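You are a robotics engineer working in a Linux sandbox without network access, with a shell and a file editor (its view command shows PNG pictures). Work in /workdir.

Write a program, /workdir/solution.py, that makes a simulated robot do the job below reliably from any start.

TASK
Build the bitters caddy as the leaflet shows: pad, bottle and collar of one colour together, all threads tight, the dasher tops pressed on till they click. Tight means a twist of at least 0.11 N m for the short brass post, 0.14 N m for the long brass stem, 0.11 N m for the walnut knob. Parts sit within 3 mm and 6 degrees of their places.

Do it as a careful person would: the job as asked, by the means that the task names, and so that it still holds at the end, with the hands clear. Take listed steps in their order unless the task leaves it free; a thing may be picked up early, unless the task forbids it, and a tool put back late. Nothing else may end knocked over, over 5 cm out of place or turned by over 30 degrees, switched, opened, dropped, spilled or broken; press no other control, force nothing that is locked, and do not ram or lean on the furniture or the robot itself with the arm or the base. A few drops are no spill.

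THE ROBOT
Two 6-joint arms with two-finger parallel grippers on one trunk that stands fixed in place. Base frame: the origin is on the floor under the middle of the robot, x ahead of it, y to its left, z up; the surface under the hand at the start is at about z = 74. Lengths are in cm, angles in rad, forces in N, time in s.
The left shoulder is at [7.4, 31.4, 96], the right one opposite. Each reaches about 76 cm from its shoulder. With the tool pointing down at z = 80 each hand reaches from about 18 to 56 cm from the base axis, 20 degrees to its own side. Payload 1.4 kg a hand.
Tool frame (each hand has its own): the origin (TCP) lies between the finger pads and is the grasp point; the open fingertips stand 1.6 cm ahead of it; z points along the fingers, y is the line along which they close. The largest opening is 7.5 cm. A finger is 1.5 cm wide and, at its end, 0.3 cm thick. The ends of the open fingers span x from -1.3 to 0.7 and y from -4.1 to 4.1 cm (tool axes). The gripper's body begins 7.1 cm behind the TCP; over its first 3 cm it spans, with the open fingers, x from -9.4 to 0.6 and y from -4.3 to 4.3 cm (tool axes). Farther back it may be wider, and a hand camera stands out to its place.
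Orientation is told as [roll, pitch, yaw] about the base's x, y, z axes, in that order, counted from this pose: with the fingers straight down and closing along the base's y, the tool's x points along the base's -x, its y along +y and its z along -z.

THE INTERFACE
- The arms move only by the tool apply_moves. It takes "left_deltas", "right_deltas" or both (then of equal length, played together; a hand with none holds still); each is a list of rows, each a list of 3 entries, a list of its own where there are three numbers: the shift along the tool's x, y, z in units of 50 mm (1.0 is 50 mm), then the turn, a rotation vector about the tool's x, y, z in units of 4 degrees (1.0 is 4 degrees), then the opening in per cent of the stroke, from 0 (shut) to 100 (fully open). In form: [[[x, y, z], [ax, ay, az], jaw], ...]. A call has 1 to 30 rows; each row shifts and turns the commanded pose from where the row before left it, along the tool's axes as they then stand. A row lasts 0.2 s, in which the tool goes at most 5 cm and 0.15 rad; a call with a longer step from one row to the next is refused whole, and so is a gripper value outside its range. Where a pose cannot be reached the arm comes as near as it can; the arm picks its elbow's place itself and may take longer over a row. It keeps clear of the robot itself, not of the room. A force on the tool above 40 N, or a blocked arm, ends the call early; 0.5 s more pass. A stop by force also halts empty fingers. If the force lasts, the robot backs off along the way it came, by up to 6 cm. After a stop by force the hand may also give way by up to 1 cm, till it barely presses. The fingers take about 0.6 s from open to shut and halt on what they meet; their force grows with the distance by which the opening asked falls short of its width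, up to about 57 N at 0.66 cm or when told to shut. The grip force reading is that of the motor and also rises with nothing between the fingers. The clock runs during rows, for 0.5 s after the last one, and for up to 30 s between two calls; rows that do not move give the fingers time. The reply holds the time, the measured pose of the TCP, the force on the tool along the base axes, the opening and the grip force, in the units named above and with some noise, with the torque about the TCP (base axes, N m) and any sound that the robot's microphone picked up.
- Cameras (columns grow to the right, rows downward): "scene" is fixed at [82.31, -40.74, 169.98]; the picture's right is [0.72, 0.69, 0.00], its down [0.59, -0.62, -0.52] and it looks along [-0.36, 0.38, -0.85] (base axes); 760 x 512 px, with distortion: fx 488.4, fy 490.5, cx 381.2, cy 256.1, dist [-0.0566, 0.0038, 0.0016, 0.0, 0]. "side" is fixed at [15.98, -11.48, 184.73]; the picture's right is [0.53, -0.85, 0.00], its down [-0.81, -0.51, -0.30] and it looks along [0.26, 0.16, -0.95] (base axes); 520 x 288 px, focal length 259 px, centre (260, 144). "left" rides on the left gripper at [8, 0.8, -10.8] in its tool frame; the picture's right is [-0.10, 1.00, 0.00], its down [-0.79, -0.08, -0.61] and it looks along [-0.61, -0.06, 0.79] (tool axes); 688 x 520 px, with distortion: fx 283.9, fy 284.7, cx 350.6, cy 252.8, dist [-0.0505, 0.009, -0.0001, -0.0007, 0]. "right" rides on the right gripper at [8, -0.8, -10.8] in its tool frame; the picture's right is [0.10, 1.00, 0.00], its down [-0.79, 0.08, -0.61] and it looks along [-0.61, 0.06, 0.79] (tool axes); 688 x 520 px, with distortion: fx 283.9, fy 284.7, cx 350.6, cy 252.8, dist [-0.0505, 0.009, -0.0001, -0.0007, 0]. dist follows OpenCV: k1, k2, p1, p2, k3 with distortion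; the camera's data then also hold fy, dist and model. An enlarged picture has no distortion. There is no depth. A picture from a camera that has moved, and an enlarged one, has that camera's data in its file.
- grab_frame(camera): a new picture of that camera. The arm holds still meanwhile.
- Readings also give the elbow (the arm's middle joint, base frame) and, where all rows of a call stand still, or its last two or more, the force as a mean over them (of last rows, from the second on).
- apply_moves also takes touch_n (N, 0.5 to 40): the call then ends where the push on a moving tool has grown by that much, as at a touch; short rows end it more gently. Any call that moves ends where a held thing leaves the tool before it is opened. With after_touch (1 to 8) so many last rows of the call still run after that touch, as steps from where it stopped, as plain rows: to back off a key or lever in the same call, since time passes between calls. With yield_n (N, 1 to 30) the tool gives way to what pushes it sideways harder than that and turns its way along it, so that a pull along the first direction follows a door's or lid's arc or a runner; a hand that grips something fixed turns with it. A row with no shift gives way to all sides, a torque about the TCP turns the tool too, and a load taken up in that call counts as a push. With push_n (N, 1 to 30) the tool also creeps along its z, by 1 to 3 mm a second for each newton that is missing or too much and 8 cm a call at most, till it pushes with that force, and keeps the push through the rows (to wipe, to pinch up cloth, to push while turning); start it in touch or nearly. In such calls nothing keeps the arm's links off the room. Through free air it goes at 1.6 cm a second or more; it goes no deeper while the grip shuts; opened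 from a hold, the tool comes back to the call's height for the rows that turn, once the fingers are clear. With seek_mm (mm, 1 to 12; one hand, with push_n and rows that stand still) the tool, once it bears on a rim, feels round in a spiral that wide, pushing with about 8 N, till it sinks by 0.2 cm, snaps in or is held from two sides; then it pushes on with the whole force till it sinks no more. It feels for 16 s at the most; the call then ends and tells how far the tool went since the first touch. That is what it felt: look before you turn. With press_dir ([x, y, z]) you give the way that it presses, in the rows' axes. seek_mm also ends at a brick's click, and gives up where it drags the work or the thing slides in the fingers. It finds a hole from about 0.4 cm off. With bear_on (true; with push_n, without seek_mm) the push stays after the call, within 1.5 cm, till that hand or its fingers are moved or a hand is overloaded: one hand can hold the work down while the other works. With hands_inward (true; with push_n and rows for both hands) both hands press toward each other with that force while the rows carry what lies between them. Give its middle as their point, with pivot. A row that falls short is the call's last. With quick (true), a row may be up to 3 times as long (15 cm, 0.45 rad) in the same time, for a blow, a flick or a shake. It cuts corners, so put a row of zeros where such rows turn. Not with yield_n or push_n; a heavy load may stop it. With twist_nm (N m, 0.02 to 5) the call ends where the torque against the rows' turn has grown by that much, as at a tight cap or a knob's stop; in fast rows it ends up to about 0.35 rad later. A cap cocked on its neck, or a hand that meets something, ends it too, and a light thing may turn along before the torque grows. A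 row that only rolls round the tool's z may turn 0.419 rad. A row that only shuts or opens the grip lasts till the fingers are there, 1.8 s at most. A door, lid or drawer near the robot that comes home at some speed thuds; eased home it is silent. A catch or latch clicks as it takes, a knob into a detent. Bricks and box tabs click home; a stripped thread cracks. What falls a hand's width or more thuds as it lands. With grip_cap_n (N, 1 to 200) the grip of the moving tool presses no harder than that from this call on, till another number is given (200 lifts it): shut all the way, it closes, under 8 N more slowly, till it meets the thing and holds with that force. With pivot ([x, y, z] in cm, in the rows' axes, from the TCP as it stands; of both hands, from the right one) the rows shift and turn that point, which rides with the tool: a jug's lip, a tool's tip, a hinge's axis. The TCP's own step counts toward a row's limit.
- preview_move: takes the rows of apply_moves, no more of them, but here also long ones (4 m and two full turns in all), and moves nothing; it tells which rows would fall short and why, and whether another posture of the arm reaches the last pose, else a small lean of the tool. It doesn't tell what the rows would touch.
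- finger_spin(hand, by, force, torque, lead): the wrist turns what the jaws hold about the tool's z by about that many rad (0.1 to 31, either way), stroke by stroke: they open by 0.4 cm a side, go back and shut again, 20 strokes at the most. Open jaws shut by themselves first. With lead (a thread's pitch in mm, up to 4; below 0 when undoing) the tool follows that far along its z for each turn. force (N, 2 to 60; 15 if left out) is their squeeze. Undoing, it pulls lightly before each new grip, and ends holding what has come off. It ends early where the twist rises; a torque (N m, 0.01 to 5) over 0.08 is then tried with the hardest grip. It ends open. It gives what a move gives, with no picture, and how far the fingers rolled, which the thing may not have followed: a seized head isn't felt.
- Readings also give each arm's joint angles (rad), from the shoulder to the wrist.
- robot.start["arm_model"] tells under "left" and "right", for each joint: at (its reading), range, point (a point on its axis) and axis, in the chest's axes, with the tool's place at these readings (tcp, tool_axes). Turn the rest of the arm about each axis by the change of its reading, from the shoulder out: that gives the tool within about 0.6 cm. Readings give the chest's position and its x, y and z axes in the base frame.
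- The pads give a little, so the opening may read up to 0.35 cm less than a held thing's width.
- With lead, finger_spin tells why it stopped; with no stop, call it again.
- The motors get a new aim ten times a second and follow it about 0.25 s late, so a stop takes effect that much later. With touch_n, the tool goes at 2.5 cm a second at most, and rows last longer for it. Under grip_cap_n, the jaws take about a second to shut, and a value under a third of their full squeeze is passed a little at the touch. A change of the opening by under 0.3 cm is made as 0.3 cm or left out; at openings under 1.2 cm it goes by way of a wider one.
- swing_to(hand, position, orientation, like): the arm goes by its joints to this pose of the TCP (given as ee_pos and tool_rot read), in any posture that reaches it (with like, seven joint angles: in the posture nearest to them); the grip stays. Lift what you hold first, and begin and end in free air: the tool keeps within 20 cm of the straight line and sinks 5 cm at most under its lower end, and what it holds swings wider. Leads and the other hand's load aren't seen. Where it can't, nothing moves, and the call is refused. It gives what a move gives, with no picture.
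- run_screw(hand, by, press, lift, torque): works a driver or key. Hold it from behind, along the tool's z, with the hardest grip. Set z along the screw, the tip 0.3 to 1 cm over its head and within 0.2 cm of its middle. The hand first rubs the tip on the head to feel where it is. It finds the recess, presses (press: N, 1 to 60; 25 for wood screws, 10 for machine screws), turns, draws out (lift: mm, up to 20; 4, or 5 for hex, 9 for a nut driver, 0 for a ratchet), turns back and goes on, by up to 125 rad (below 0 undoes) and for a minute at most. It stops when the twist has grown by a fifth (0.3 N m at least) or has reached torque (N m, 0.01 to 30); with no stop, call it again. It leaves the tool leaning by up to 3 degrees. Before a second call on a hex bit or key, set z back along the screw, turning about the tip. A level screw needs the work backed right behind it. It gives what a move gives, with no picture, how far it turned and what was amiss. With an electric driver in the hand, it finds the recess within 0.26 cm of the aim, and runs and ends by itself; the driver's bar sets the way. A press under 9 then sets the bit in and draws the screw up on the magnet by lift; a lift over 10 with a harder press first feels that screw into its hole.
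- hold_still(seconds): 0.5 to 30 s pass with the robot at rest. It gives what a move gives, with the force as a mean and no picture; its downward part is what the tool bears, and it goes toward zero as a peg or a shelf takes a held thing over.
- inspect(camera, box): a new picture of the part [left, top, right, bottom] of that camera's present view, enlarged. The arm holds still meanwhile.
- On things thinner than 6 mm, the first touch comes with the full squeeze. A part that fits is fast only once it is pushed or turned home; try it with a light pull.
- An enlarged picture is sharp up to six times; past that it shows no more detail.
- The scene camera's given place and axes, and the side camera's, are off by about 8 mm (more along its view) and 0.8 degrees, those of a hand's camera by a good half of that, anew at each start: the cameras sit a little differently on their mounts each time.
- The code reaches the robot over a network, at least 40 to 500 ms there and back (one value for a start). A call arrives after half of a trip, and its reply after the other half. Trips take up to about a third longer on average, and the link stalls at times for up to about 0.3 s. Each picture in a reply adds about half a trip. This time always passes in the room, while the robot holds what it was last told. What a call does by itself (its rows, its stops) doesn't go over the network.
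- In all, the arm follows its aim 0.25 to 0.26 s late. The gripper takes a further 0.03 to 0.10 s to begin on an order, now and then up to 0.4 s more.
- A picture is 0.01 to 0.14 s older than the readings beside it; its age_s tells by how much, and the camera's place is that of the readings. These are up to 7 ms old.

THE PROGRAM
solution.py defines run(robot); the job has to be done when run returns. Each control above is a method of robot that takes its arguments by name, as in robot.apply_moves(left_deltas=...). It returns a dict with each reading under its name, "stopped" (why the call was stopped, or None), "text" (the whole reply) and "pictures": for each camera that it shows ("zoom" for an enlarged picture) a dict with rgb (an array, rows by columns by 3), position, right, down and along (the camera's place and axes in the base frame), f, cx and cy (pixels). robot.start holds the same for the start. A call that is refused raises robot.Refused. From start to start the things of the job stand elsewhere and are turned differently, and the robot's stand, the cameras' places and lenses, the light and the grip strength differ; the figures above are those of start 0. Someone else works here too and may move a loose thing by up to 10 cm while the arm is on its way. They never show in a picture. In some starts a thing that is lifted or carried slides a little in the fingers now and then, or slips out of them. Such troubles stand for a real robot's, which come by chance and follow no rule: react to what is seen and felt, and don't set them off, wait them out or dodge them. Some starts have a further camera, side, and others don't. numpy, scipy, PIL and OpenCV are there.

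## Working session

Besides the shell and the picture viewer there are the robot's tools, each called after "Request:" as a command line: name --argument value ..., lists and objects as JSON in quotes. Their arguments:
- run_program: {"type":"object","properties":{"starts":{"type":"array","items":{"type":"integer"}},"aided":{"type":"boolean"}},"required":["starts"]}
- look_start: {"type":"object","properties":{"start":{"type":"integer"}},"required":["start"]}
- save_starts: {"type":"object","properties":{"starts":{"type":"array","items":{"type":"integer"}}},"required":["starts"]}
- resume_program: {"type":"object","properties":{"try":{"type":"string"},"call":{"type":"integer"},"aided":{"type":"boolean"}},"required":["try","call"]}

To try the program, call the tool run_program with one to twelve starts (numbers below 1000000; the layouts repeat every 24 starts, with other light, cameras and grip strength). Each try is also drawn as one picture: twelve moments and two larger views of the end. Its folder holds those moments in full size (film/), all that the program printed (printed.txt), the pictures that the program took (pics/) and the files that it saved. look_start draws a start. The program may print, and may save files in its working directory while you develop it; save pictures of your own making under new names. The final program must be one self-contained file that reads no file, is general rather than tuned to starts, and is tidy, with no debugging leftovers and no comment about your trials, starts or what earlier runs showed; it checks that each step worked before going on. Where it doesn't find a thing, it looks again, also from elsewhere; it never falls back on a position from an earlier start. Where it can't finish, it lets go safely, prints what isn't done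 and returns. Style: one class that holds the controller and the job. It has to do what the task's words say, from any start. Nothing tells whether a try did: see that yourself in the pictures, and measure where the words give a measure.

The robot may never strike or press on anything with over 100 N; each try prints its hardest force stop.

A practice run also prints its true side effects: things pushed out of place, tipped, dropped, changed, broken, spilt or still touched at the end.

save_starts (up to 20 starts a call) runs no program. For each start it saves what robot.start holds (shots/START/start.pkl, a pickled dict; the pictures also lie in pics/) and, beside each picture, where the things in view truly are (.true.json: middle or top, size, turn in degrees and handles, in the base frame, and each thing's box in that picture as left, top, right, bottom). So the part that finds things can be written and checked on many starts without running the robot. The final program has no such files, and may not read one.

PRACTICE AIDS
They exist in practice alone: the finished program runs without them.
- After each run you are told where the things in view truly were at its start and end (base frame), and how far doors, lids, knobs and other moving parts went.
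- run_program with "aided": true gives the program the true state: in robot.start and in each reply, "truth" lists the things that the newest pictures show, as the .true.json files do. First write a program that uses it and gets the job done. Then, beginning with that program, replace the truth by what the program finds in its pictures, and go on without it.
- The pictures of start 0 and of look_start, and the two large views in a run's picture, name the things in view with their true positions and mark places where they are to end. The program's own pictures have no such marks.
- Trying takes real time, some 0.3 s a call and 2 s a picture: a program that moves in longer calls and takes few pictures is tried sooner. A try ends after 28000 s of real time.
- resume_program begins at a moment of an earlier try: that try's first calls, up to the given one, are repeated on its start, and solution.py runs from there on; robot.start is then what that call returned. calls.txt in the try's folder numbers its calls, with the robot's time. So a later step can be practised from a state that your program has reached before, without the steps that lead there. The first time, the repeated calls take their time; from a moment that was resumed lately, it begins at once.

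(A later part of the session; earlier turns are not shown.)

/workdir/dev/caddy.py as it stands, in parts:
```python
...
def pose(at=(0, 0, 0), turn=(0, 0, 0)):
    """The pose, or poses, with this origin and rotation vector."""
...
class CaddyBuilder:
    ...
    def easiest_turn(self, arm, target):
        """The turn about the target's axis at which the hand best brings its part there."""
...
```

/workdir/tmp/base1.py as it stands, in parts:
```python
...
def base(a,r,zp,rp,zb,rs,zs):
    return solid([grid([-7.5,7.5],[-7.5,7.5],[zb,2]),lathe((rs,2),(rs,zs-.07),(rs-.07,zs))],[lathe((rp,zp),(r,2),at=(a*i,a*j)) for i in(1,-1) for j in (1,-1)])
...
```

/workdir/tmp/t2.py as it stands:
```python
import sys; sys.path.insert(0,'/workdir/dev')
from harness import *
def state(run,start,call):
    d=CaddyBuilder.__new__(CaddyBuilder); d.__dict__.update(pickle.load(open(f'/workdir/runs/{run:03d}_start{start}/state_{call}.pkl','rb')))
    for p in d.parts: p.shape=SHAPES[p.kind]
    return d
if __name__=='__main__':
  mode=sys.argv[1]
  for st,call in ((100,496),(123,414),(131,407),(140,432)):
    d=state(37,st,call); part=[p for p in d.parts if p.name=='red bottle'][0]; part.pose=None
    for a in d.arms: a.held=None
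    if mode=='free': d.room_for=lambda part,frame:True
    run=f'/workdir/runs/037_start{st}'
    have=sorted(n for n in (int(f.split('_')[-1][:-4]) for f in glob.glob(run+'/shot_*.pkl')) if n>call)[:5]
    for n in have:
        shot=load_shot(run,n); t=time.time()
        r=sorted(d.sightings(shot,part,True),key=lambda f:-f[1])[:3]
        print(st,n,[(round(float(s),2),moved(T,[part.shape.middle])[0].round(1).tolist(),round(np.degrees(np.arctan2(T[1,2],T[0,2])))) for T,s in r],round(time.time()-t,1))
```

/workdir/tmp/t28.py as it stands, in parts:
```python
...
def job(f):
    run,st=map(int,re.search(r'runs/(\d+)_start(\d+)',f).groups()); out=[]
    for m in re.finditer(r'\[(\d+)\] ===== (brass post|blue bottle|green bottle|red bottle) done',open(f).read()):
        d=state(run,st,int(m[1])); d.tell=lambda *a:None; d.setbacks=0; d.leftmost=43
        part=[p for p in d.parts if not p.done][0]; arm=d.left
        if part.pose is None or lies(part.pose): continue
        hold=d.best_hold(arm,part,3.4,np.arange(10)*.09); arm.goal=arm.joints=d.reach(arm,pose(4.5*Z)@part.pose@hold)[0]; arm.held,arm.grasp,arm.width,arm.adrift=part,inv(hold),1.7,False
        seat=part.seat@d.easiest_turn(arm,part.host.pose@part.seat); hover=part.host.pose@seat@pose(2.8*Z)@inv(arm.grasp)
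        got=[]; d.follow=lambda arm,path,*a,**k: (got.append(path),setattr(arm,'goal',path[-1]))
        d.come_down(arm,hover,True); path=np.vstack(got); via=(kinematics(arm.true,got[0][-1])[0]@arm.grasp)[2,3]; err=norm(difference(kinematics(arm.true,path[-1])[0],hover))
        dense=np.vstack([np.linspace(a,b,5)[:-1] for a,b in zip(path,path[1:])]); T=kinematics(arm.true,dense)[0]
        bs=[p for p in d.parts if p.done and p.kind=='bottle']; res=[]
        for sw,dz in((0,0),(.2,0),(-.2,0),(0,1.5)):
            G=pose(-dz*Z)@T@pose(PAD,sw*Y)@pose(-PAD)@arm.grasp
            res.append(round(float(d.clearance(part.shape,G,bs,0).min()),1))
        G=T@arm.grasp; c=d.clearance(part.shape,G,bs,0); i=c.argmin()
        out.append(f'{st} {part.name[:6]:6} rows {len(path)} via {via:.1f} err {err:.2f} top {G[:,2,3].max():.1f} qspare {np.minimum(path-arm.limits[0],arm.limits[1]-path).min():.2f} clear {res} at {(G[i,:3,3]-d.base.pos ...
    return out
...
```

```bash
cd /workdir; python3 - <<'EOF'
s=open('/workdir/tmp/t28.py').read()
s=s.replace("        seat=part.seat@d.easiest_turn(arm,part.host.pose@part.seat); hover=","        try: seat=part.seat@d.easiest_turn(arm,part.host.pose@part.seat)\n        except RuntimeError as e: out.append(f'{st} {e} lean {np.arccos(-hold[2,2]):.2f} base {vec(d.base.pose).round(0)}'); continue\n        hover=")
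s=s.replace("bs=[p for p in d.parts if p.done and p.kind=='bottle']","bs=[p for p in d.parts if p.done and p.kind in('bottle','post')]")
open('/workdir/tmp/t28.py','w').write(s)
EOF
timeout 250 python3 tmp/t28.py | cut -c1-130; grep -h "SETBACK\|=====" runs/045_start172/log.txt | head -8
```

```text
172 there is no room to fit the blue bottle lean 0.63 base [ 32.   1.  74.   0.   0. -42.]
172 green  rows 40 via 89.5 err 0.00 top 89.5 qspare 0.44 clear [2.9, 1.6, 3.0, 2.9] at [5.8 0.2 7.5] hand 3.0
172 red bo rows 53 via 89.6 err 0.00 top 89.9 qspare 0.43 clear [2.9, 1.2, 3.0, 2.1] at [ 0.3 -5.8  4.1] hand 3.0
172 orange rows 48 via 89.8 err 0.00 top 92.2 qspare 0.37 clear [2.9, 3.0, 2.1, 2.8] at [-5.7 -0.4  4.1] hand 3.0
173 there is no room to fit the blue bottle lean 0.54 base [32. -0. 74.  0.  0. 46.]
173 green  rows 40 via 89.6 err 0.00 top 89.6 qspare 0.45 clear [2.8, 3.0, 1.6, 2.8] at [-0.1  5.8  8.2] hand 3.0
173 red bo rows 47 via 89.4 err 0.00 top 89.7 qspare 0.35 clear [2.9, 1.6, 3.0, 2.9] at [5.8 0.1 4. ] hand 3.0
173 orange rows 46 via 89.6 err 0.00 top 92.7 qspare 0.41 clear [2.9, 1.2, 3.0, 2.4] at [ 0.1 -5.8  4.1] hand 3.0
174 there is no room to fit the blue bottle lean 0.45 base [ 32.   0.  74.  -0.   0. -44.]
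174 green  rows 39 via 89.5 err 0.00 top 89.5 qspare 0.43 clear [2.9, 1.6, 3.0, 2.9] at [5.8 0.1 4. ] hand 3.0
174 red bo rows 51 via 89.6 err 0.00 top 89.8 qspare 0.31 clear [2.9, 1.2, 3.0, 2.1] at [ 0.1 -5.8  4.1] hand 3.0
174 orange rows 46 via 89.6 err 0.00 top 92.0 qspare 0.41 clear [2.9, 3.0, 2.1, 2.8] at [-5.8 -0.1  4.7] hand 3.0
175 there is no room to fit the blue bottle lean 0.45 base [32.  1. 74.  0.  0. 48.]
175 green  rows 40 via 89.6 err 0.00 top 89.6 qspare 0.33 clear [2.8, 3.0, 1.6, 2.8] at [-0.3  5.8  8.2] hand 3.0
175 red bo rows 48 via 89.4 err 0.00 top 89.6 qspare 0.45 clear [2.9, 1.6, 3.0, 2.9] at [5.8 0.3 4. ] hand 3.0
175 orange rows 45 via 89.6 err 0.00 top 92.6 qspare 0.51 clear [2.9, 1.2, 3.0, 2.3] at [ 0.3 -5.8  4.1] hand 3.0
176 there is no room to fit the blue bottle lean 0.09 base [ 32.  -0.  74.  -0.   0. -43.]
176 green  rows 39 via 89.6 err 0.00 top 89.6 qspare 0.48 clear [2.9, 1.6, 3.0, 2.9] at [5.8 0.1 8.1] hand 3.0
176 red bo rows 51 via 89.6 err 0.00 top 89.7 qspare 0.32 clear [2.9, 1.6, 2.9, 2.1] at [ 0.1 -5.8  4.1] hand 3.0
176 orange rows 46 via 89.6 err 0.00 top 92.2 qspare 0.35 clear [2.9, 3.0, 1.6, 2.7] at [-5.8 -0.1  4.7] hand 3.0
177 there is no room to fit the blue bottle lean 0.54 base [32.  0. 74.  0.  0. 49.]
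177 green  rows 40 via 89.6 err 0.00 top 89.6 qspare 0.50 clear [2.8, 3.0, 1.6, 2.8] at [-0.4  5.8  8.1] hand 3.0
177 red bo rows 46 via 89.4 err 0.00 top 89.6 qspare 0.32 clear [2.9, 1.6, 3.0, 2.9] at [5.8 0.5 4. ] hand 3.0
177 orange rows 45 via 89.6 err 0.00 top 92.9 qspare 0.32 clear [2.9, 1.6, 3.0, 2.2] at [ 0.4 -5.7  4.1] hand 3.0
178 there is no room to fit the blue bottle lean 0.54 base [  32.    1.   74.   -0.    0. -134.]
178 green  rows 44 via 89.6 err 0.00 top 92.6 qspare 0.43 clear [2.9, 1.6, 3.0, 2.2] at [ 0.1 -5.8  4.1] hand 3.0
178 red bo rows 52 via 89.8 err 0.00 top 91.2 qspare 0.33 clear [2.9, 3.0, 2.1, 2.8] at [-5.8 -0.2  4.8] hand 3.0
178 orange rows 42 via 89.6 err 0.00 top 89.6 qspare 0.44 clear [2.8, 3.0, 1.6, 2.8] at [-0.2  5.8  8.1] hand 3.0
179 there is no room to fit the blue bottle lean 0.54 base [ 32.   1.  74.  -0.   0. -42.]
179 green  rows 40 via 89.5 err 0.00 top 89.5 qspare 0.30 clear [2.9, 1.6, 3.0, 2.9] at [5.8 0.3 8. ] hand 3.0
179 red bo rows 50 via 89.6 err 0.00 top 89.7 qspare 0.45 clear [2.9, 1.2, 2.9, 2.1] at [ 0.3 -5.8  4.1] hand 3.0
179 orange rows 47 via 89.6 err 0.00 top 91.9 qspare 0.50 clear [2.9, 3.0, 2.1, 2.7] at [-5.8 -0.3  4.8] hand 3.0
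180 there is no room to fit the blue bottle lean 0.63 base [ 33.   2.  74.  -0.   0. -45.]
180 green  rows 35 via 89.5 err 0.00 top 89.5 qspare 0.42 clear [2.9, 1.6, 3.0, 2.9] at [ 5.8 -0.   4. ] hand 3.0
180 red bo rows 45 via 89.5 err 0.00 top 89.7 qspare 0.40 clear [2.9, 1.6, 3.0, 2.1] at [ 0.  -5.8  4. ] hand 3.0
180 orange rows 42 via 89.7 err 0.00 top 92.1 qspare 0.33 clear [2.9, 3.0, 1.6, 2.2] at [-5.8 -0.1  4.8] hand 3.0
181 there is no room to fit the blue bottle lean 0.54 base [ 33.   0.  74.  -0.   0. -45.]
181 green  rows 39 via 89.5 err 0.00 top 89.5 qspare 0.42 clear [2.9, 1.6, 3.0, 2.9] at [5.8 0.1 4. ] hand 3.0
181 red bo rows 51 via 89.6 err 0.00 top 89.7 qspare 0.39 clear [2.9, 1.6, 2.9, 2.1] at [ 0.1 -5.8  4.1] hand 3.0
181 orange rows 46 via 89.8 err 0.00 top 92.1 qspare 0.46 clear [2.9, 3.0, 2.1, 2.8] at [-5.7 -0.1  4.3] hand 3.0
182 there is no room to fit the blue bottle lean 0.63 base [ 33.  -0.  74.   0.   0. 138.]
182 green  rows 43 via 89.7 err 0.00 top 89.7 qspare 0.41 clear [2.9, 3.0, 2.1, 2.9] at [-5.8 -0.3  4.9] hand 3.0
182 red bo rows 49 via 89.6 err 0.00 top 91.1 qspare 0.33 clear [2.8, 3.0, 1.6, 2.8] at [-0.3  5.8  8.4] hand 3.0
182 orange rows 42 via 89.5 err 0.00 top 89.5 qspare 0.41 clear [2.9, 1.6, 3.0, 2.9] at [5.8 0.3 4. ] hand 3.0
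183 there is no room to fit the blue bottle lean 0.54 base [ 32.   0.  74.   0.   0. 136.]
183 green  rows 43 via 89.7 err 0.00 top 89.7 qspare 0.47 clear [2.9, 3.0, 2.1, 2.8] at [-5.8 -0.1  4.7] hand 3.0
183 red bo rows 48 via 89.6 err 0.00 top 90.8 qspare 0.43 clear [2.8, 3.0, 1.6, 2.8] at [-0.1  5.8  8.4] hand 3.0
183 orange rows 41 via 89.5 err 0.00 top 89.5 qspare 0.44 clear [2.8, 1.6, 3.0, 2.8] at [5.8 0.2 8. ] hand 3.0
208 there is no room to fit the blue bottle lean 0.54 base [33.  0. 74.  0.  0. 48.]
208 green  rows 39 via 89.6 err 0.00 top 89.6 qspare 0.49 clear [2.8, 3.0, 1.6, 2.8] at [-0.3  5.8  8. ] hand 3.0
208 red bo rows 44 via 89.4 err 0.00 top 89.5 qspare 0.41 clear [2.9, 1.6, 3.0, 2.9] at [5.8 0.3 4. ] hand 3.0
208 orange rows 44 via 89.6 err 0.00 top 92.6 qspare 0.32 clear [2.9, 1.2, 3.0, 2.4] at [ 0.3 -5.8  4.1] hand 3.0
209 there is no room to fit the blue bottle lean 0.72 base [  32.    1.   74.   -0.    0. -139.]
209 green  rows 47 via 89.6 err 0.00 top 92.6 qspare 0.33 clear [2.9, 1.6, 3.0, 2.7] at [-0.3 -5.8  4.1] hand 3.0
209 red bo rows 56 via 89.7 err 0.00 top 91.8 qspare 0.39 clear [2.9, 3.0, 2.3, 2.8] at [-5.8  0.3  4.9] hand 3.0
209 orange rows 46 via 89.6 err 0.00 top 89.6 qspare 0.42 clear [2.8, 3.0, 2.1, 2.8] at [0.3 5.8 8.3] hand 3.0
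210 there is no room to fit the blue bottle lean 0.45 base [ 31.  -0.  74.   0.   0. 137.]
210 green  rows 43 via 89.7 err 0.00 top 89.7 qspare 0.41 clear [2.9, 3.0, 2.1, 2.9] at [-5.8 -0.1  4.9] hand 3.0
210 red bo rows 48 via 89.6 err 0.00 top 91.1 qspare 0.32 clear [2.8, 3.0, 1.6, 2.8] at [-0.2  5.8  8.3] hand 3.0
210 orange rows 41 via 89.4 err 0.00 top 89.4 qspare 0.31 clear [2.9, 1.6, 3.0, 2.9] at [5.8 0.2 4. ] hand 3.0
211 there is no room to fit the blue bottle lean 0.63 base [  31.    1.   74.   -0.    0. -132.]
211 green  rows 43 via 89.6 err 0.00 top 92.5 qspare 0.39 clear [2.9, 1.2, 3.0, 2.3] at [ 0.3 -5.8  4.1] hand 3.0
211 red bo rows 53 via 89.7 err 0.00 top 91.1 qspare 0.49 clear [2.9, 3.0, 2.3, 2.7] at [-5.8 -0.4  4.9] hand 3.0
211 orange rows 43 via 89.7 err 0.00 top 89.7 qspare 0.38 clear [2.8, 3.0, 1.6, 2.8] at [-0.4  5.8  8.4] hand 3.0
212 there is no room to fit the blue bottle lean 0.54 base [ 31.  -0.  74.   0.   0. -45.]
212 green  rows 38 via 89.5 err 0.00 top 89.5 qspare 0.35 clear [2.9, 1.6, 3.0, 2.9] at [5.8 0.  4. ] hand 3.0
212 red bo rows 49 via 89.6 err 0.00 top 89.6 qspare 0.41 clear [2.9, 1.2, 2.8, 2.0] at [ 0.  -5.8  4.1] hand 3.0
212 orange rows 46 via 89.7 err 0.00 top 92.0 qspare 0.36 clear [2.9, 3.0, 2.1, 2.6] at [-5.8 -0.   4.7] hand 3.0
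213 there is no room to fit the blue bottle lean 0.54 base [  32.    0.   74.   -0.    0. -135.]
213 green  rows 43 via 89.6 err 0.00 top 92.8 qspare 0.34 clear [2.9, 1.2, 2.9, 1.9] at [ 0.  -5.8  4. ] hand 3.0
213 red bo rows 49 via 89.6 err 0.00 top 90.5 qspare 0.37 clear [2.9, 3.0, 2.1, 2.6] at [-5.8  0.   4.9] hand 3.0
213 orange rows 40 via 89.5 err 0.00 top 89.5 qspare 0.35 clear [2.9, 3.0, 1.6, 2.8] at [0.  5.8 4.7] hand 3.0
214 there is no room to fit the blue bottle lean 0.54 base [31. -0. 74.  0.  0. 45.]
214 green  rows 41 via 89.6 err 0.00 top 89.6 qspare 0.45 clear [2.8, 3.0, 1.6, 2.8] at [0.  5.8 8.1] hand 3.0
214 red bo rows 48 via 89.5 err 0.00 top 89.6 qspare 0.29 clear [2.9, 1.6, 3.0, 2.9] at [5.8 0.  4. ] hand 3.0
214 orange rows 46 via 89.6 err 0.00 top 92.7 qspare 0.43 clear [2.9, 1.6, 3.0, 2.3] at [-0.  -5.7  4.1] hand 3.0
215 there is no room to fit the blue bottle lean 0.54 base [  32.    1.   74.   -0.    0. -133.]
215 green  rows 44 via 89.6 err 0.00 top 92.8 qspare 0.31 clear [2.9, 1.2, 3.0, 2.0] at [ 0.2 -5.8  4. ] hand 3.0
215 red bo rows 51 via 89.7 err 0.00 top 90.6 qspare 0.48 clear [2.8, 3.0, 2.0, 2.7] at [-5.8 -0.3  7. ] hand 3.0
215 orange rows 41 via 89.6 err 0.00 top 89.6 qspare 0.30 clear [2.8, 3.0, 1.6, 2.8] at [-0.3  5.8  6.9] hand 3.0
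216 there is no room to fit the blue bottle lean 0.54 base [ 33.   1.  74.   0.  -0. 140.]
216 green  rows 44 via 89.6 err 0.00 top 89.6 qspare 0.41 clear [2.9, 3.0, 2.1, 2.9] at [-5.8 -0.4  6.9] hand 3.0
216 red bo rows 49 via 89.6 err 0.00 top 90.8 qspare 0.44 clear [2.8, 3.0, 1.6, 2.8] at [-0.4  5.8  7. ] hand 3.0
216 orange rows 42 via 89.5 err 0.00 top 89.5 qspare 0.31 clear [2.9, 1.6, 3.0, 2.9] at [5.8 0.4 4. ] hand 3.0
217 there is no room to fit the blue bottle lean 0.63 base [  32.    1.   74.   -0.    0. -132.]
217 green  rows 43 via 89.6 err 0.00 top 92.5 qspare 0.43 clear [2.9, 1.2, 3.0, 2.2] at [ 0.3 -5.8  4.1] hand 3.0
217 red bo rows 53 via 89.7 err 0.00 top 90.8 qspare 0.51 clear [2.9, 3.0, 2.3, 2.7] at [-5.8 -0.2  5. ] hand 3.0
217 orange rows 43 via 89.5 err 0.00 top 89.5 qspare 0.40 clear [2.8, 3.0, 1.6, 2.8] at [-0.3  5.8  5. ] hand 3.0
218 there is no room to fit the blue bottle lean 0.72 base [ 32.  -1.  74.   0.  -0. 139.]
218 green  rows 45 via 89.7 err 0.00 top 89.7 qspare 0.49 clear [2.9, 3.0, 2.3, 2.8] at [-5.8 -0.4  4.9] hand 3.0
218 red bo rows 52 via 89.5 err 0.00 top 91.6 qspare 0.43 clear [2.8, 3.0, 1.2, 2.8] at [-0.4  5.8  8.3] hand 3.0
218 orange rows 42 via 89.4 err 0.00 top 89.4 qspare 0.38 clear [2.8, 1.6, 3.0, 2.8] at [5.8 0.4 8.2] hand 3.0
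219 there is no room to fit the blue bottle lean 0.54 base [ 32.  -0.  74.   0.   0. 136.]
219 green  rows 42 via 89.7 err 0.00 top 89.7 qspare 0.39 clear [2.9, 3.0, 2.1, 2.9] at [-5.8 -0.1  4.9] hand 3.0
219 red bo rows 47 via 89.5 err 0.00 top 90.6 qspare 0.49 clear [2.8, 3.0, 1.6, 2.8] at [-0.1  5.8  6.9] hand 3.0
219 orange rows 39 via 89.5 err 0.00 top 89.5 qspare 0.45 clear [2.9, 1.6, 3.0, 2.9] at [5.8 0.1 7.5] hand 3.0
[62] ===== prepared t=128 cpu=6
[87] ===== surveyed t=156 cpu=48
[217] ===== brass post done t=484 cpu=50
[252] ===== blue bottle done t=564 cpu=51
[285] ===== green bottle done t=634 cpu=52
[322] ===== red bottle done t=720 cpu=54
[357] ===== orange bottle done t=798 cpu=56
[393] ===== plate done t=883 cpu=57
```

```bash
cd /workdir; cmp solution.py tmp/final_v2.py && echo same; diff -r tmp/src_before_fixF src; wc -l solution.py
```

```text
same
diff -r tmp/src_before_fixF/30_arm.py src/30_arm.py
218,219c218,219
<             wanted = np.minimum(2, np.min([room[end] + 0.3 * norm(tools[:, :3, 3] - tools[end, :3, 3], axis=1)
<                                            for end in (0, -1)], 0) - 0.1)
---
>             near_ends = [room[end] + 0.3 * norm(tools[:, :3, 3] - tools[end, :3, 3], axis=1) - 0.1 for end in (0, -1)]
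>             wanted = np.min(near_ends, 0).clip(max=2.8 if arm.held else 2)  # a load may slide or swing in the fingers
diff -r tmp/src_before_fixF/60_handling.py src/60_handling.py
198a199,206
>     def come_down(self, arm, tool, from_afar):
>         """Lowers the load straight to a pose. From afar it first goes over all that is built, as high as it can."""
>         top = max(moved(one.pose, one.shape.cloud)[:, 2].max() for one in self.known() if one.on)
>         bottom = moved(tool @ arm.grasp, arm.held.shape.cloud)[:, 2].min()
>         overs = pose(np.outer(np.linspace(max(1.5, (top + 3.5 - bottom) * from_afar), 1.5, 8), Z)) @ tool
>         self.go(arm, overs[self.reach(arm, overs)[1].argmax()])
>         self.line(arm, tool, 0.2)
> 
209,210c217
<             self.go(arm, pose(1.5 * Z) @ hover)
<             self.line(arm, hover, 0.2)
---
>             self.come_down(arm, hover, attempt == 0)
diff -r tmp/src_before_fixF/70_job.py src/70_job.py
19c19
<             part.on = False
---
>             part.on = part.done = False
88a89
>             bottles = [part for part in self.parts if part.kind == "bottle"]
89a91,93
>                 if part.kind == "plate":  # till the plate holds them the bottles can topple, so they are checked again
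>                     for bottle in bottles[:-1]:
>                         self.persist(self.install, bottle)
1352 solution.py
```

```bash
cd /workdir; python3 dev/final.py; cp solution.py tmp/final_v3.py; awk 'length>120' solution.py | wc -l; wc -l solution.py; cat src/70_job.py
```

```text
kw never read maxsize; kw never read borderMode; kw never read initial; kw never read grip_cap_n; kw never read rgb; kw never read keepdims; kw never read keepdims; kw never read position; kw never read orientation; kw never read like; kw never read default; kw never read rgb; kw never read keepdims; kw never read f_scale; kw never read x_scale; kw never read max_nfev; kw never read keepdims; 1364 lines
0
1363 solution.py

    # ---- The job ----

    def confirm(self, arm, part):
        """Checks in a picture that a part sits in its place, looking from other sides if it doesn't seem so."""
        seen = False
        for turn in (None, 0, 0.9, -0.9):
            cloud = moved(self.base.pose @ part.place, part.shape.cloud)
            if turn is None or self.view(arm, cloud.mean(0), 28, turn, 0.3, TABLE + 15):
                shot = self.look(arm, cloud, 4.5)
                if self.sight_caddy(shot) and self.sight(shot, part, 0.8, [0.3, 0.3, 0.15, 0.03, 0.03, 0.03], 0.45):
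                    seen, offset = True, inv(self.base.pose @ part.place) @ part.pose
                    self.tell("  confirm", offset)
                    shift = moved(offset, [part.shape.middle])[0] - part.shape.middle
                    if norm(shift[:2]) < 0.3 and shift[2] < 0.3 and offset[2, 2] > np.cos(0.09):
                        part.place = part.place @ spin(Z, np.arctan2(offset[1, 0], offset[0, 0]))
                        return
        if part.kind not in THREADS:
            part.on = part.done = False
            if not seen:
                self.lose(part)
        raise RuntimeError(f"the {part.name} isn't in its place")

    def install(self, part):
        """Takes one part through its step of the leaflet, from whatever state it is in."""
        self.unload(part)
        arm = next((arm for arm in self.arms if arm.held), None)
        if not part.on:
            arm = arm or self.fetch(part)
            self.mate(arm)
            if part.kind == "dasher":
                self.press(arm)
            part.on = True
        arm = arm or min(self.arms, key=lambda arm: norm(self.tool(arm)[:2, 3] - WORK))
        if arm.held:
            self.let_go(arm)
        if part.kind in THREADS:
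            self.tighten(arm, part)
        if part.kind != "dasher":  # its click has told that it is home
            self.confirm(arm, part)
        part.pose, part.done = self.base.pose @ part.place, True

    def regain(self):
        """After a setback: sees what the hands still hold, and takes them clear."""
        for arm in self.arms:
            part = arm.held
            if part and arm.width < KINDS[part.kind].width - 0.6:
                part.pose, arm.held = self.tool(arm) @ arm.grasp, None
                self.lose(part)
            elif part and part.on:
                self.let_go(arm)
                continue
            if not arm.held and arm.opening == 0:
                self.grip(arm, arm.width + 1.2)
            if self.tool(arm)[2, 3] < TABLE + 21:
                arm.goal = arm.joints
                self.line(arm, pose(5 * Z) @ self.tool(arm), 0.2)

    def persist(self, action, *arguments):
        """Tries an action over and over, now and then from scratch, with empty hands."""
        for attempt in range(10):
            self.setbacks = attempt
            try:
                if attempt:
                    self.regain()
                if attempt in (4, 7):
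                    self.stand_back()
                return action(*arguments)
            except (RuntimeError, ValueError, cv2.error, self.robot.Refused) as setback:
                print("Setback:", setback)
                self.tell("SETBACK", str(setback))
        raise RuntimeError("too many setbacks")

    def unload(self, kept=None):
        """Puts down whatever a hand holds, but for one part."""
        for arm in self.arms:
            if arm.held and arm.held is not kept:
                self.set_down(arm, bool(arm.grasp[2, 2] > -0.5))

    def stand_back(self):
        self.unload()
        for arm in self.arms:
            self.park(arm)

    def build(self):
        try:
            self.persist(self.prepare)
            self.persist(self.survey)
            bottles = [part for part in self.parts if part.kind == "bottle"]
            for part in self.parts[1:]:
                if part.kind == "plate":  # till the plate holds them the bottles can topple, so they are checked again
                    for bottle in bottles[:-1]:
                        self.persist(self.install, bottle)
                self.persist(self.install, part)
        except RuntimeError as trouble:
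            print("Giving up:", trouble)
        try:
            self.persist(self.regain)
            self.persist(self.stand_back)
        except RuntimeError as trouble:
            print("The hands aren't clear:", trouble)
        missing = [part.name for part in self.parts if not part.done]
        print("Not done: " + ", ".join(missing) if missing else "The caddy is built.")


def run(robot):
    CaddyBuilder(robot).build()
```

```bash
cd /workdir; cat src/60_handling.py
```

```text
    # ---- Handling ----

    def sight(self, shot, part, span, doubt, least):
        """Corrects the pose of a part that isn't held, and tells whether the picture shows it."""
        seen, sure = self.compare(shot, part, part.pose, span, doubt)
        if sure > least:
            part.pose = seen
        return sure > least

    def sight_loose(self, shot, part, span):
        faint = part.colour in POCKETS or lies(part.pose) and not part.colour
        if not self.sight(shot, part, span, [1, 1, 0.3, 0.01, 0.01, 0.1], 0.45 if faint else 0.6):
            self.lose(part)
            self.recognise([shot], part, 0.65, True, 3)  # from close by it may prove to rest another way up
            raise RuntimeError(f"the {part.name} isn't as it was seen")

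    def sight_held(self, shot):
        """Corrects how the part sits in the fingers, in which it may have slid or swung."""
        def area(frame):  # a pose that is seen end on has few edges to speak against it, and counts for less
            return np.sqrt(np.linalg.det(np.cov(project(shot, moved(frame, part.shape.cloud)).T)))

        arm, part, tool = shot.arm, shot.arm.held, shot.hand.pose
        doubt = [0.3, 0.04, 0.2, 0.006, 0.06, 0.06 if part.kind == "plate" else 0.006]
        best, expected, covers = 0.37, tool @ arm.grasp, [shot.hand, *self.known(part)]
        for swing, span in [(0, 0.6)] + [(swing, 1.5) for swing in (0, 0.15, -0.15, 0.3, -0.3, 0.5, -0.5)]:
            if best < 0.85:
                start = tool @ pose(PAD, swing * Y) @ inv(tool @ pose(PAD)) @ expected
                seen, share = surest(self.locate(shot, part.shape, start, span, doubt, covers, tool @ pose(PAD),
                                                 tool[:3, [0, 2]].T))
                sure = share / KINDS[part.kind].clear * min(1, area(seen) / area(expected) + 0.05) ** 2
                swung, rise = norm(difference(expected, seen)[3:]), moved(seen - expected, [part.shape.middle])[0, 2]
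                sure -= 0.4 * swung + 0.1 * max(rise, 0)  # a swing needs plain proof, the more so against gravity
                if sure > best + 0.03:
                    best, arm.grasp = sure, inv(tool) @ seen
        self._s = best

    def best_hold(self, arm, part, opening, leans):
        """The hand's best pose in the part's frame, with one of these leans against the part's axis."""
        headings = QUARTERS if part.kind == "plate" else HEADINGS
        offsets = [0, -0.8, -1.6] if lies(part.pose) and part.colour == "brass" else [0]
        headings, leans, offsets = grid(headings, leans, offsets).T
        points = np.outer(KINDS[part.kind].hold + offsets, Z) + 0.15 * part.pose[2, :3] * lies(part.pose)
        tools = part.pose @ aimed(points, headings, leans, PAD)
        kept = tools[:, 2, 2] < -0.55
        tools, things = tools[kept], self.obstacles(arm, part)
        floor = moved(part.pose, part.shape.cloud)[:, 2].min() - 0.35
        costs = sum(self.rate(arm, pose(rise * Z) @ tools, opening, things, floor)[1] for rise in (0, 4))
        costs += (2 * np.arccos(-tools[:, 2, 2].clip(-1)) + 2 * abs(tools[:, 2, 1]) - 0.5 * offsets[kept]
                  + 0.2 * norm(difference(self.tool(arm), tools)[:, 3:], axis=1))
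        costs += 1.5 * sum((tools[:, :3, 1] @ closing) ** power for closing in part.missed for power in (2, 8))
        part.hemmed = not np.isfinite(costs).any()
        return inv(part.pose) @ tools[self.cheapest(costs, f"the hand can't get at the {part.name}")]

    def take_hold(self, arm, part, leans):
        """Closes the fingers on a part, after a look at it and its neighbours from just above."""
        kind = KINDS[part.kind]
        low = lies(part.pose) or kind.hold < 1.2  # wider fingers could straddle a tray's rim there
        opening = round(kind.width + (1 if low else 1.6), 1)
        self.grip(arm, opening)
        for attempt in range(5):
            hold = self.best_hold(arm, part, opening, leans)
            cloud = moved(part.pose, part.shape.cloud)
            rise = max(4, cloud[:, 2].max() + 2.5 - moved(part.pose @ hold, [PAD])[0, 2])
            hover = pose(rise * Z) @ part.pose @ hold
            way = difference(self.tool(arm), hover)
            if attempt and norm(way[:3]) < 1.5 and norm(way[3:]) < 0.2:
                break
            self.go(arm, hover)
            self.settle(arm, 0.4)
            shot = self.look(arm, cloud, 4)
            self.sight_loose(shot, part, 3)
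            for other in self.known(part):
                shown = in_view(shot, moved(other.pose, other.shape.cloud), [shot.hand, part]).mean()
                if shown > 0.5 and not other.on and norm(other.pose[:3, 3] - cloud.mean(0)) < 18:
                    self.sight(shot, other, 2.5, [1, 1, 0.3, 0.01, 0.01, 0.05], 0.75)
        self.line(arm, hover)
        self.settle(arm, 0.15)
        self.sight_loose(self.look(arm, moved(part.pose, part.shape.cloud), 2.2), part, 0.7)
        self.line(arm, pose((rise - 1.5) * Z) @ part.pose @ hold)
        self.line(arm, part.pose @ hold, 0.2)
        self.settle(arm, 0.15)
        other_ways = len(part.missed) < (1 if lies(part.pose) else 3)
        propped = other_ways and difference(part.pose @ hold, self.tool(arm))[2] > 0.35
        if not propped:
            self.grip(arm, 0, kind.squeeze)
        if propped or abs(arm.width - kind.width + 0.1) > 0.3:
            part.missed.append(self.tool(arm)[:3, 1])
            raise RuntimeError(f"the fingers {'rest on something beside' if propped else 'missed'} the {part.name}")
        arm.held, arm.grasp = part, inv(self.tool(arm)) @ part.pose
        arm.grasp = pose(-Y * moved(arm.grasp, [moved(hold, [PAD])[0] * Z])[0, 1]) @ arm.grasp

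    def pick(self, arm, part, leans):
        self.take_hold(arm, part, leans)
        part.on, part.missed = False, []
        self.line(arm, pose(4.5 * Z) @ kinematics(arm.true, arm.goal)[0], 0.2)

    def let_go(self, arm):
        part = arm.held
        arm.goal = arm.joints
        self.follow(arm, [arm.goal] * 8, -Z, shake=(2, 0))
        part.pose = self.tool(arm) @ arm.grasp
        self.grip(arm, arm.width + 1.2)
        arm.held = None
        below = [one for one in self.known() if one.on] if part.on else [part]
        top = max(moved(one.pose, one.shape.cloud)[:, 2].max() for one in below)
        self.line(arm, pose(np.clip(top + 1.5 - self.tool(arm)[2, 3], 4, 8) * Z) @ self.tool(arm), 0.25)

    def free_place(self, arm, on_side):
        """A pose for the held part on the arm's side of the table's front, and the tool's pose to put it there."""
        part = arm.held
        closing, ahead = arm.grasp[1:3, :3]
        roll = np.arctan2(-closing[0], closing[1])
        arm.grasp = arm.grasp @ spin(Z, roll + np.pi * (ahead[:2] @ [np.cos(roll), np.sin(roll)] < 0))
        rest, slant = resting(part.shape, SIDEWAYS * on_side), np.arccos(-ahead[2])
        places = grid([25, 28, 31], np.multiply(arm.side, [15, 19, 24, 29, 34]), [TABLE], HEADINGS)
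        places = pose(places[:, :3], np.outer(places[:, 3], Z))
        things, opening = [RIMS, *self.obstacles(arm)], round(arm.width + 1.2, 1)
        next_holds = [rest @ aimed(KINDS[part.kind].hold * Z, np.pi, ASKEW, PAD)] * on_side
        for lean in (STEEPEST, 0.35, 0):  # a hand that can't lean enough leaves the part tipped, and it rocks to rest
            hold = resting(part.shape, np.clip(SIDEWAYS * on_side, slant - lean, slant + lean)) @ inv(arm.grasp)
            costs = sum(self.rate(arm, pose(rise * Z) @ places @ one, opening, things, TABLE - 0.5)[1]
                        for rise in (0, 4) for one in [hold, *next_holds])
            if np.isfinite(costs).any():
                break
        costs += (3 - self.clearance(part.shape, places @ rest, things, 0)) ** 2
        place = places[self.cheapest(costs, f"there is no room to put the {part.name} down")]
        return place @ rest, place @ hold

    def set_down(self, arm, on_side):
        """Puts the held part down upright, or lying handy to be stood up. It may swing in the fingers on the way."""
        part = arm.held
        for attempt in range(4):
            planned = arm.grasp
            self.sight_held(self.look(arm, moved(self.tool(arm) @ arm.grasp, part.shape.cloud), 1))
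            if attempt and norm(difference(planned, arm.grasp)[3:]) < 0.04:
                break
            rest, tool = self.free_place(arm, on_side)
            self.go(arm, pose(3 * Z) @ tool)
            self.settle(arm)
        self.line(arm, tool, 0.15)
        self.follow(arm, [arm.goal] * 12, -3 * Z, shake=(2, 1))
        self.tell("  set down", inv(rest) @ self.tool(arm) @ arm.grasp, self.reply[arm.name + "_moment"])
        self.let_go(arm)
        part.pose = rest

    def make_room(self, part):
        """Sets aside the loose part nearest to one that the hand can't get at."""
        part.hemmed = False
        others = [other for other in self.known(part) if not other.on and other.kind != "plate"]
        gaps = [self.clearance(part.shape, part.pose[None], [other], 0)[0] for other in others]
        if min(gaps, default=3) < 3:
            self.set_down(self.fetch(others[np.argmin(gaps)]), False)

    def fetch(self, part):
        """Lifts a part, standing it up first if it lies, and tells which hand has it."""
        if part.hemmed:
            self.make_room(part)
        self.find(part)
        arm = self.left if part.pose[1, 3] > WORK[1] else self.right
        self.park(self.other(arm))
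        if lies(part.pose):
            spread = 2 if self.setbacks < 3 else 3  # holds far from square to the axis are a last resort
            self.pick(arm, part, np.outer([1, -1], SIDEWAYS + np.arange(-spread, spread + 1) * np.pi / 12).ravel())
            self.set_down(arm, True)
            self.pick(arm, part, [ASKEW])
            self.set_down(arm, False)
        # Only at about this lean do the fingers pass between the bottles with the plate.
        self.pick(arm, part, [0.33, 0.39] if part.kind == "plate" else np.arange(10) * 0.09)
        return arm

    # ---- Fitting ----

    def easiest_turn(self, arm, target):
        """The turn about the target's axis at which the hand best brings its part there."""
        part = arm.held
        turns = spin(Z, QUARTERS if part.kind == "plate" else HEADINGS)
        things, opening = self.obstacles(arm), round(arm.width + 1.2, 1)
        stages = [np.eye(4), pose((KINDS[part.kind].hovers + 1.5) * Z)] + [spin(Z, -0.9)] * (part.kind in THREADS)
        costs = sum(self.rate(arm, target @ stage @ turns @ inv(arm.grasp), opening, things, TABLE)[1]
                    for stage in stages)
        return turns[self.cheapest(costs, f"there is no room to fit the {part.name}")]

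    def sight_seat(self, arm, seat, grasp_too):
        """Corrects the pose of the held part's host, and maybe the grasp, and tells whether the host is in sight."""
        part, host = arm.held, arm.held.host
        shown = np.vstack([moved(self.tool(arm) @ arm.grasp, part.shape.cloud), moved(host.pose @ seat, [-2 * Z])])
        shot = self.look(arm, shown, 3)
        if grasp_too:
            self.sight_held(shot)
        part.pose = shot.hand.pose @ arm.grasp
        if not self.sight_caddy(shot):
            return False
        play = {"bottle": [0.08, 0.08, 0.01, 0.003, 0.003, 0.001], "plate": [0.05, 0.05, 0.03, 0.002, 0.002, 0.04]}
        if host.kind in play and self.sight(shot, host, 0.2, play[host.kind], 0.6):
            host.place = inv(self.base.pose) @ host.pose
        return True

    def come_down(self, arm, tool, from_afar):
        """Lowers the load straight to a pose. From afar it first goes over all that is built, as high as it can."""
        top = max(moved(one.pose, one.shape.cloud)[:, 2].max() for one in self.known() if one.on)
        bottom = moved(tool @ arm.grasp, arm.held.shape.cloud)[:, 2].min()
        overs = pose(np.outer(np.linspace(max(1.5, (top + 3.5 - bottom) * from_afar), 1.5, 8), Z)) @ tool
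        self.go(arm, overs[self.reach(arm, overs)[1].argmax()])
        self.line(arm, tool, 0.2)

    def line_up(self, arm):
        """Holds the part above its seat, by pictures of both. Gives the seat, turned as suits the hand."""
        part, kind, planned = arm.held, KINDS[arm.held.kind], None
        for attempt in range(5):
            if planned is None or norm(difference(planned, arm.grasp)[3:]) > 0.1:
                seat, planned = part.seat @ self.easiest_turn(arm, part.host.pose @ part.seat), arm.grasp
            hover = part.host.pose @ seat @ pose(kind.hovers * Z) @ inv(arm.grasp)
            way = difference(self.tool(arm), hover)
            if attempt and norm(way[:3]) < 0.8 and norm(way[3:]) < 0.06:
                return seat
            self.come_down(arm, hover, attempt == 0)
            self.settle(arm)
            if not self.sight_seat(arm, seat, True):
                self.find_caddy(arm)
        raise RuntimeError(f"the {part.name} doesn't come to rest over its seat")

    def mate(self, arm):
        """Slips the held part onto its host, wiggling it where it bears on a rim."""
        part, kind = arm.held, KINDS[arm.held.kind]
        seat = self.line_up(arm)
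        # The hand creeps outward as it presses, so it aims a hair short, and by another amount after a setback.
        short = 0.07 * ((part.kind not in THREADS) + (0, 1, -1)[self.setbacks % 3])
        aside = pose(-short * spin(Z, self.bearing(arm, part.host.pose[:3, 3]))[:3, 0])

        def above(height):
            return aside @ part.host.pose @ seat @ pose(height * Z) @ inv(arm.grasp)

        def height():
            return (inv(part.host.pose @ seat) @ self.tool(arm) @ arm.grasp)[2, 3]

        if part.kind == "plate":
            self.line(arm, above(6.5), 0.1)
            self.settle(arm, 0.1)
        self.line(arm, above(kind.meets + 0.45), 0.1)
        self.settle(arm)
        self.sight_seat(arm, seat, False)
        self.line(arm, above(kind.meets + 0.35), 0.1)
        self.settle(arm, 0.07)
        self.probe(arm, seat, "near")
        self.line(arm, above(kind.meets - 0.3), 0.05)
        angles, sinks = np.arange(14) * np.pi / 6, kind.meets - kind.rests > 0.3
        for sideways in (0, 0.8, 1.6, 2.4, 3.2) if sinks else (1.2, 0):
            pushes = np.c_[sideways * np.cos(angles), sideways * np.sin(angles), [-2.5] * 14]
            self.follow(arm, [arm.goal] * 14, pushes, shake=(2, 1.5))
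            self.probe(arm, seat, f"wiggle{sideways}")
            if sinks and height() < kind.meets - 0.25:
                self.line(arm, above(kind.rests), 0.1, force=-1.5 * Z, shake=(1.5, 1.5))
                self.follow(arm, [arm.goal] * 10, -3 * Z, shake=(2, 0.5))
                break
        self.probe(arm, seat, "down")
        if height() > kind.rests + 0.25:
            raise RuntimeError(f"the {part.name} doesn't go on")
        if part.kind in THREADS:
            self.twist(arm, (self.tool(arm) @ arm.grasp)[:3, 3], 0.9)
            self.probe(arm, seat, "turned")
            arm.goal, before = arm.joints, height()
            self.follow(arm, [arm.goal] * 12, 4 * Z, shake=(2.5, 1))
            self.probe(arm, seat, "pulled")
            if height() > before + 0.45:
                raise RuntimeError(f"the {part.name} hasn't caught its thread")

    def twist(self, arm, axis, angle):
        """Turns the tool clockwise about an upright axis, along the thread, and tells the torque at the end."""
        start = kinematics(arm.true, arm.goal)[0]
        angles = np.linspace(0, -angle, 13)
        tools = pose(axis + np.outer(angles, Z) * PITCH / (2 * np.pi)) @ spin(Z, angles) @ pose(-axis) @ start
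        self.follow(arm, self.eased(arm, self.reach(arm, tools)[0], 1), -1.5 * Z * (angle > 0))
        return self.reply[arm.name + "_moment"][2]

    def tighten(self, arm, part):
        """Turns a part home with an upright hand, stroke by stroke, till it resists with more than the twist asked."""
        kind, (tight, squeeze) = KINDS[part.kind], THREADS[part.kind]

        def start(rise):
            point = moved(self.base.pose @ part.place, [(kind.hold + rise) * Z])[0]
            return point, aimed(point, self.bearing(arm, point) + 1.7, 0, PAD)

        self.grip(arm, kind.width + 1.2)
        self.go(arm, start(5)[1])
        self.settle(arm)
        if not self.sight_caddy(self.look(arm, moved(part.pose, part.shape.cloud), 5)):
            self.find_caddy(arm)
            raise RuntimeError("the caddy has moved")
        free = []
        for stroke in range(int(kind.rests / 0.06) + 7):
            point, tool = start(max(0, kind.rests - 0.06 * stroke))
            self.line(arm, tool, 0.3)
            self.settle(arm)
            if stroke:  # the first stroke, with open fingers, tells the wrist's own friction
                self.grip(arm, 0, squeeze)
                if abs(arm.width - kind.width + 0.1) > 0.3:
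                    self.lose(part)
                    raise RuntimeError(f"the {part.name} isn't on its thread")
            turned = hard = 0  # one plainly hard reading will do, or two that are hard enough
            while hard < 2 and (hard or turned < 3):
                step = 0.2 if hard else min(0.525, 3.15 - turned)
                twist, turned = self.twist(arm, point, step), turned + step
                self.tell("  stroke", stroke, turned, twist)
                excess = twist - np.median(free) - tight if stroke else 0
                hard = hard + 1 + (excess > 0.15) if excess > 0.04 else 0
                free += [] if hard else [twist]
            self.follow(arm, [arm.goal] * 2)
            self.grip(arm, kind.width + 1.2)
            if hard:
                part.pose = self.base.pose @ part.place
                self.line(arm, pose(5 * Z) @ self.tool(arm), 0.3)
                return
            self.twist(arm, point, -turned)
        raise RuntimeError(f"the {part.name} doesn't get tight")

    def press(self, arm):
        """Presses the held dasher top down, ever harder, till it clicks."""
        force = 3
        while not arm.held.on and force < 36:
            self.follow(arm, [arm.goal] * 8, np.outer(np.linspace(force, force + 8, 6)[[0, 1, 2, 3, 4, 5, 5, 5]], -Z))
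            force += 8
        self.tell("  press", force, arm.held.on, self.reply[arm.name + "_contact_force"])
        self.follow(arm, [arm.goal] * 6, np.outer(np.linspace(force, 0, 6), -Z))
        if not arm.held.on:
            raise RuntimeError("the dasher top doesn't click")
```

```bash
cd /workdir; grep -n "\.on\b" solution.py | head -40; grep -n "def known" -A6 solution.py
```

```text
274:        self.base.on = self.base.done = True
360:            arm.held.on = True
627:            return min(1, core / (0.3 if part.colour != "brass" else 0.01 if part.on else 0.5))
648:                part.pose = seen @ part.place if part.done else shift @ part.pose if part.on else part.pose
853:        others = [other for other in self.known(part) if other.on or other.shape.radius > 0.5 * part.shape.radius]
892:        loose = [part for part in self.parts if not part.on]
911:                    if not (other.on or self.room_for(other, other.pose)):
941:        part.pose, part.on, part.done, part.hemmed = None, False, False, False
1015:                if shown > 0.5 and not other.on and norm(other.pose[:3, 3] - cloud.mean(0)) < 18:
1035:        part.on, part.missed = False, []
1045:        below = [one for one in self.known() if one.on] if part.on else [part]
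1089:        others = [other for other in self.known(part) if not other.on and other.kind != "plate"]
1140:        top = max(moved(one.pose, one.shape.cloud)[:, 2].max() for one in self.known() if one.on)
1253:        while not arm.held.on and force < 36:
1257:        if not arm.held.on:
1276:            part.on = part.done = False
1285:        if not part.on:
1290:            part.on = True
1307:            elif part and part.on:
610:    def known(self, *ignored):
611-        return [part for part in self.parts if part.pose is not None and all(part is not one for one in ignored)]
612-
613-    def compare(self, shot, part, frame, span, doubt, turns=NUDGES):
614-        """The pose near this one at which the picture shows the part, and how surely (about 1 if plainly)."""
615-        def filled(seen, points, unseen=0):
616-            points = moved(seen, points)
```

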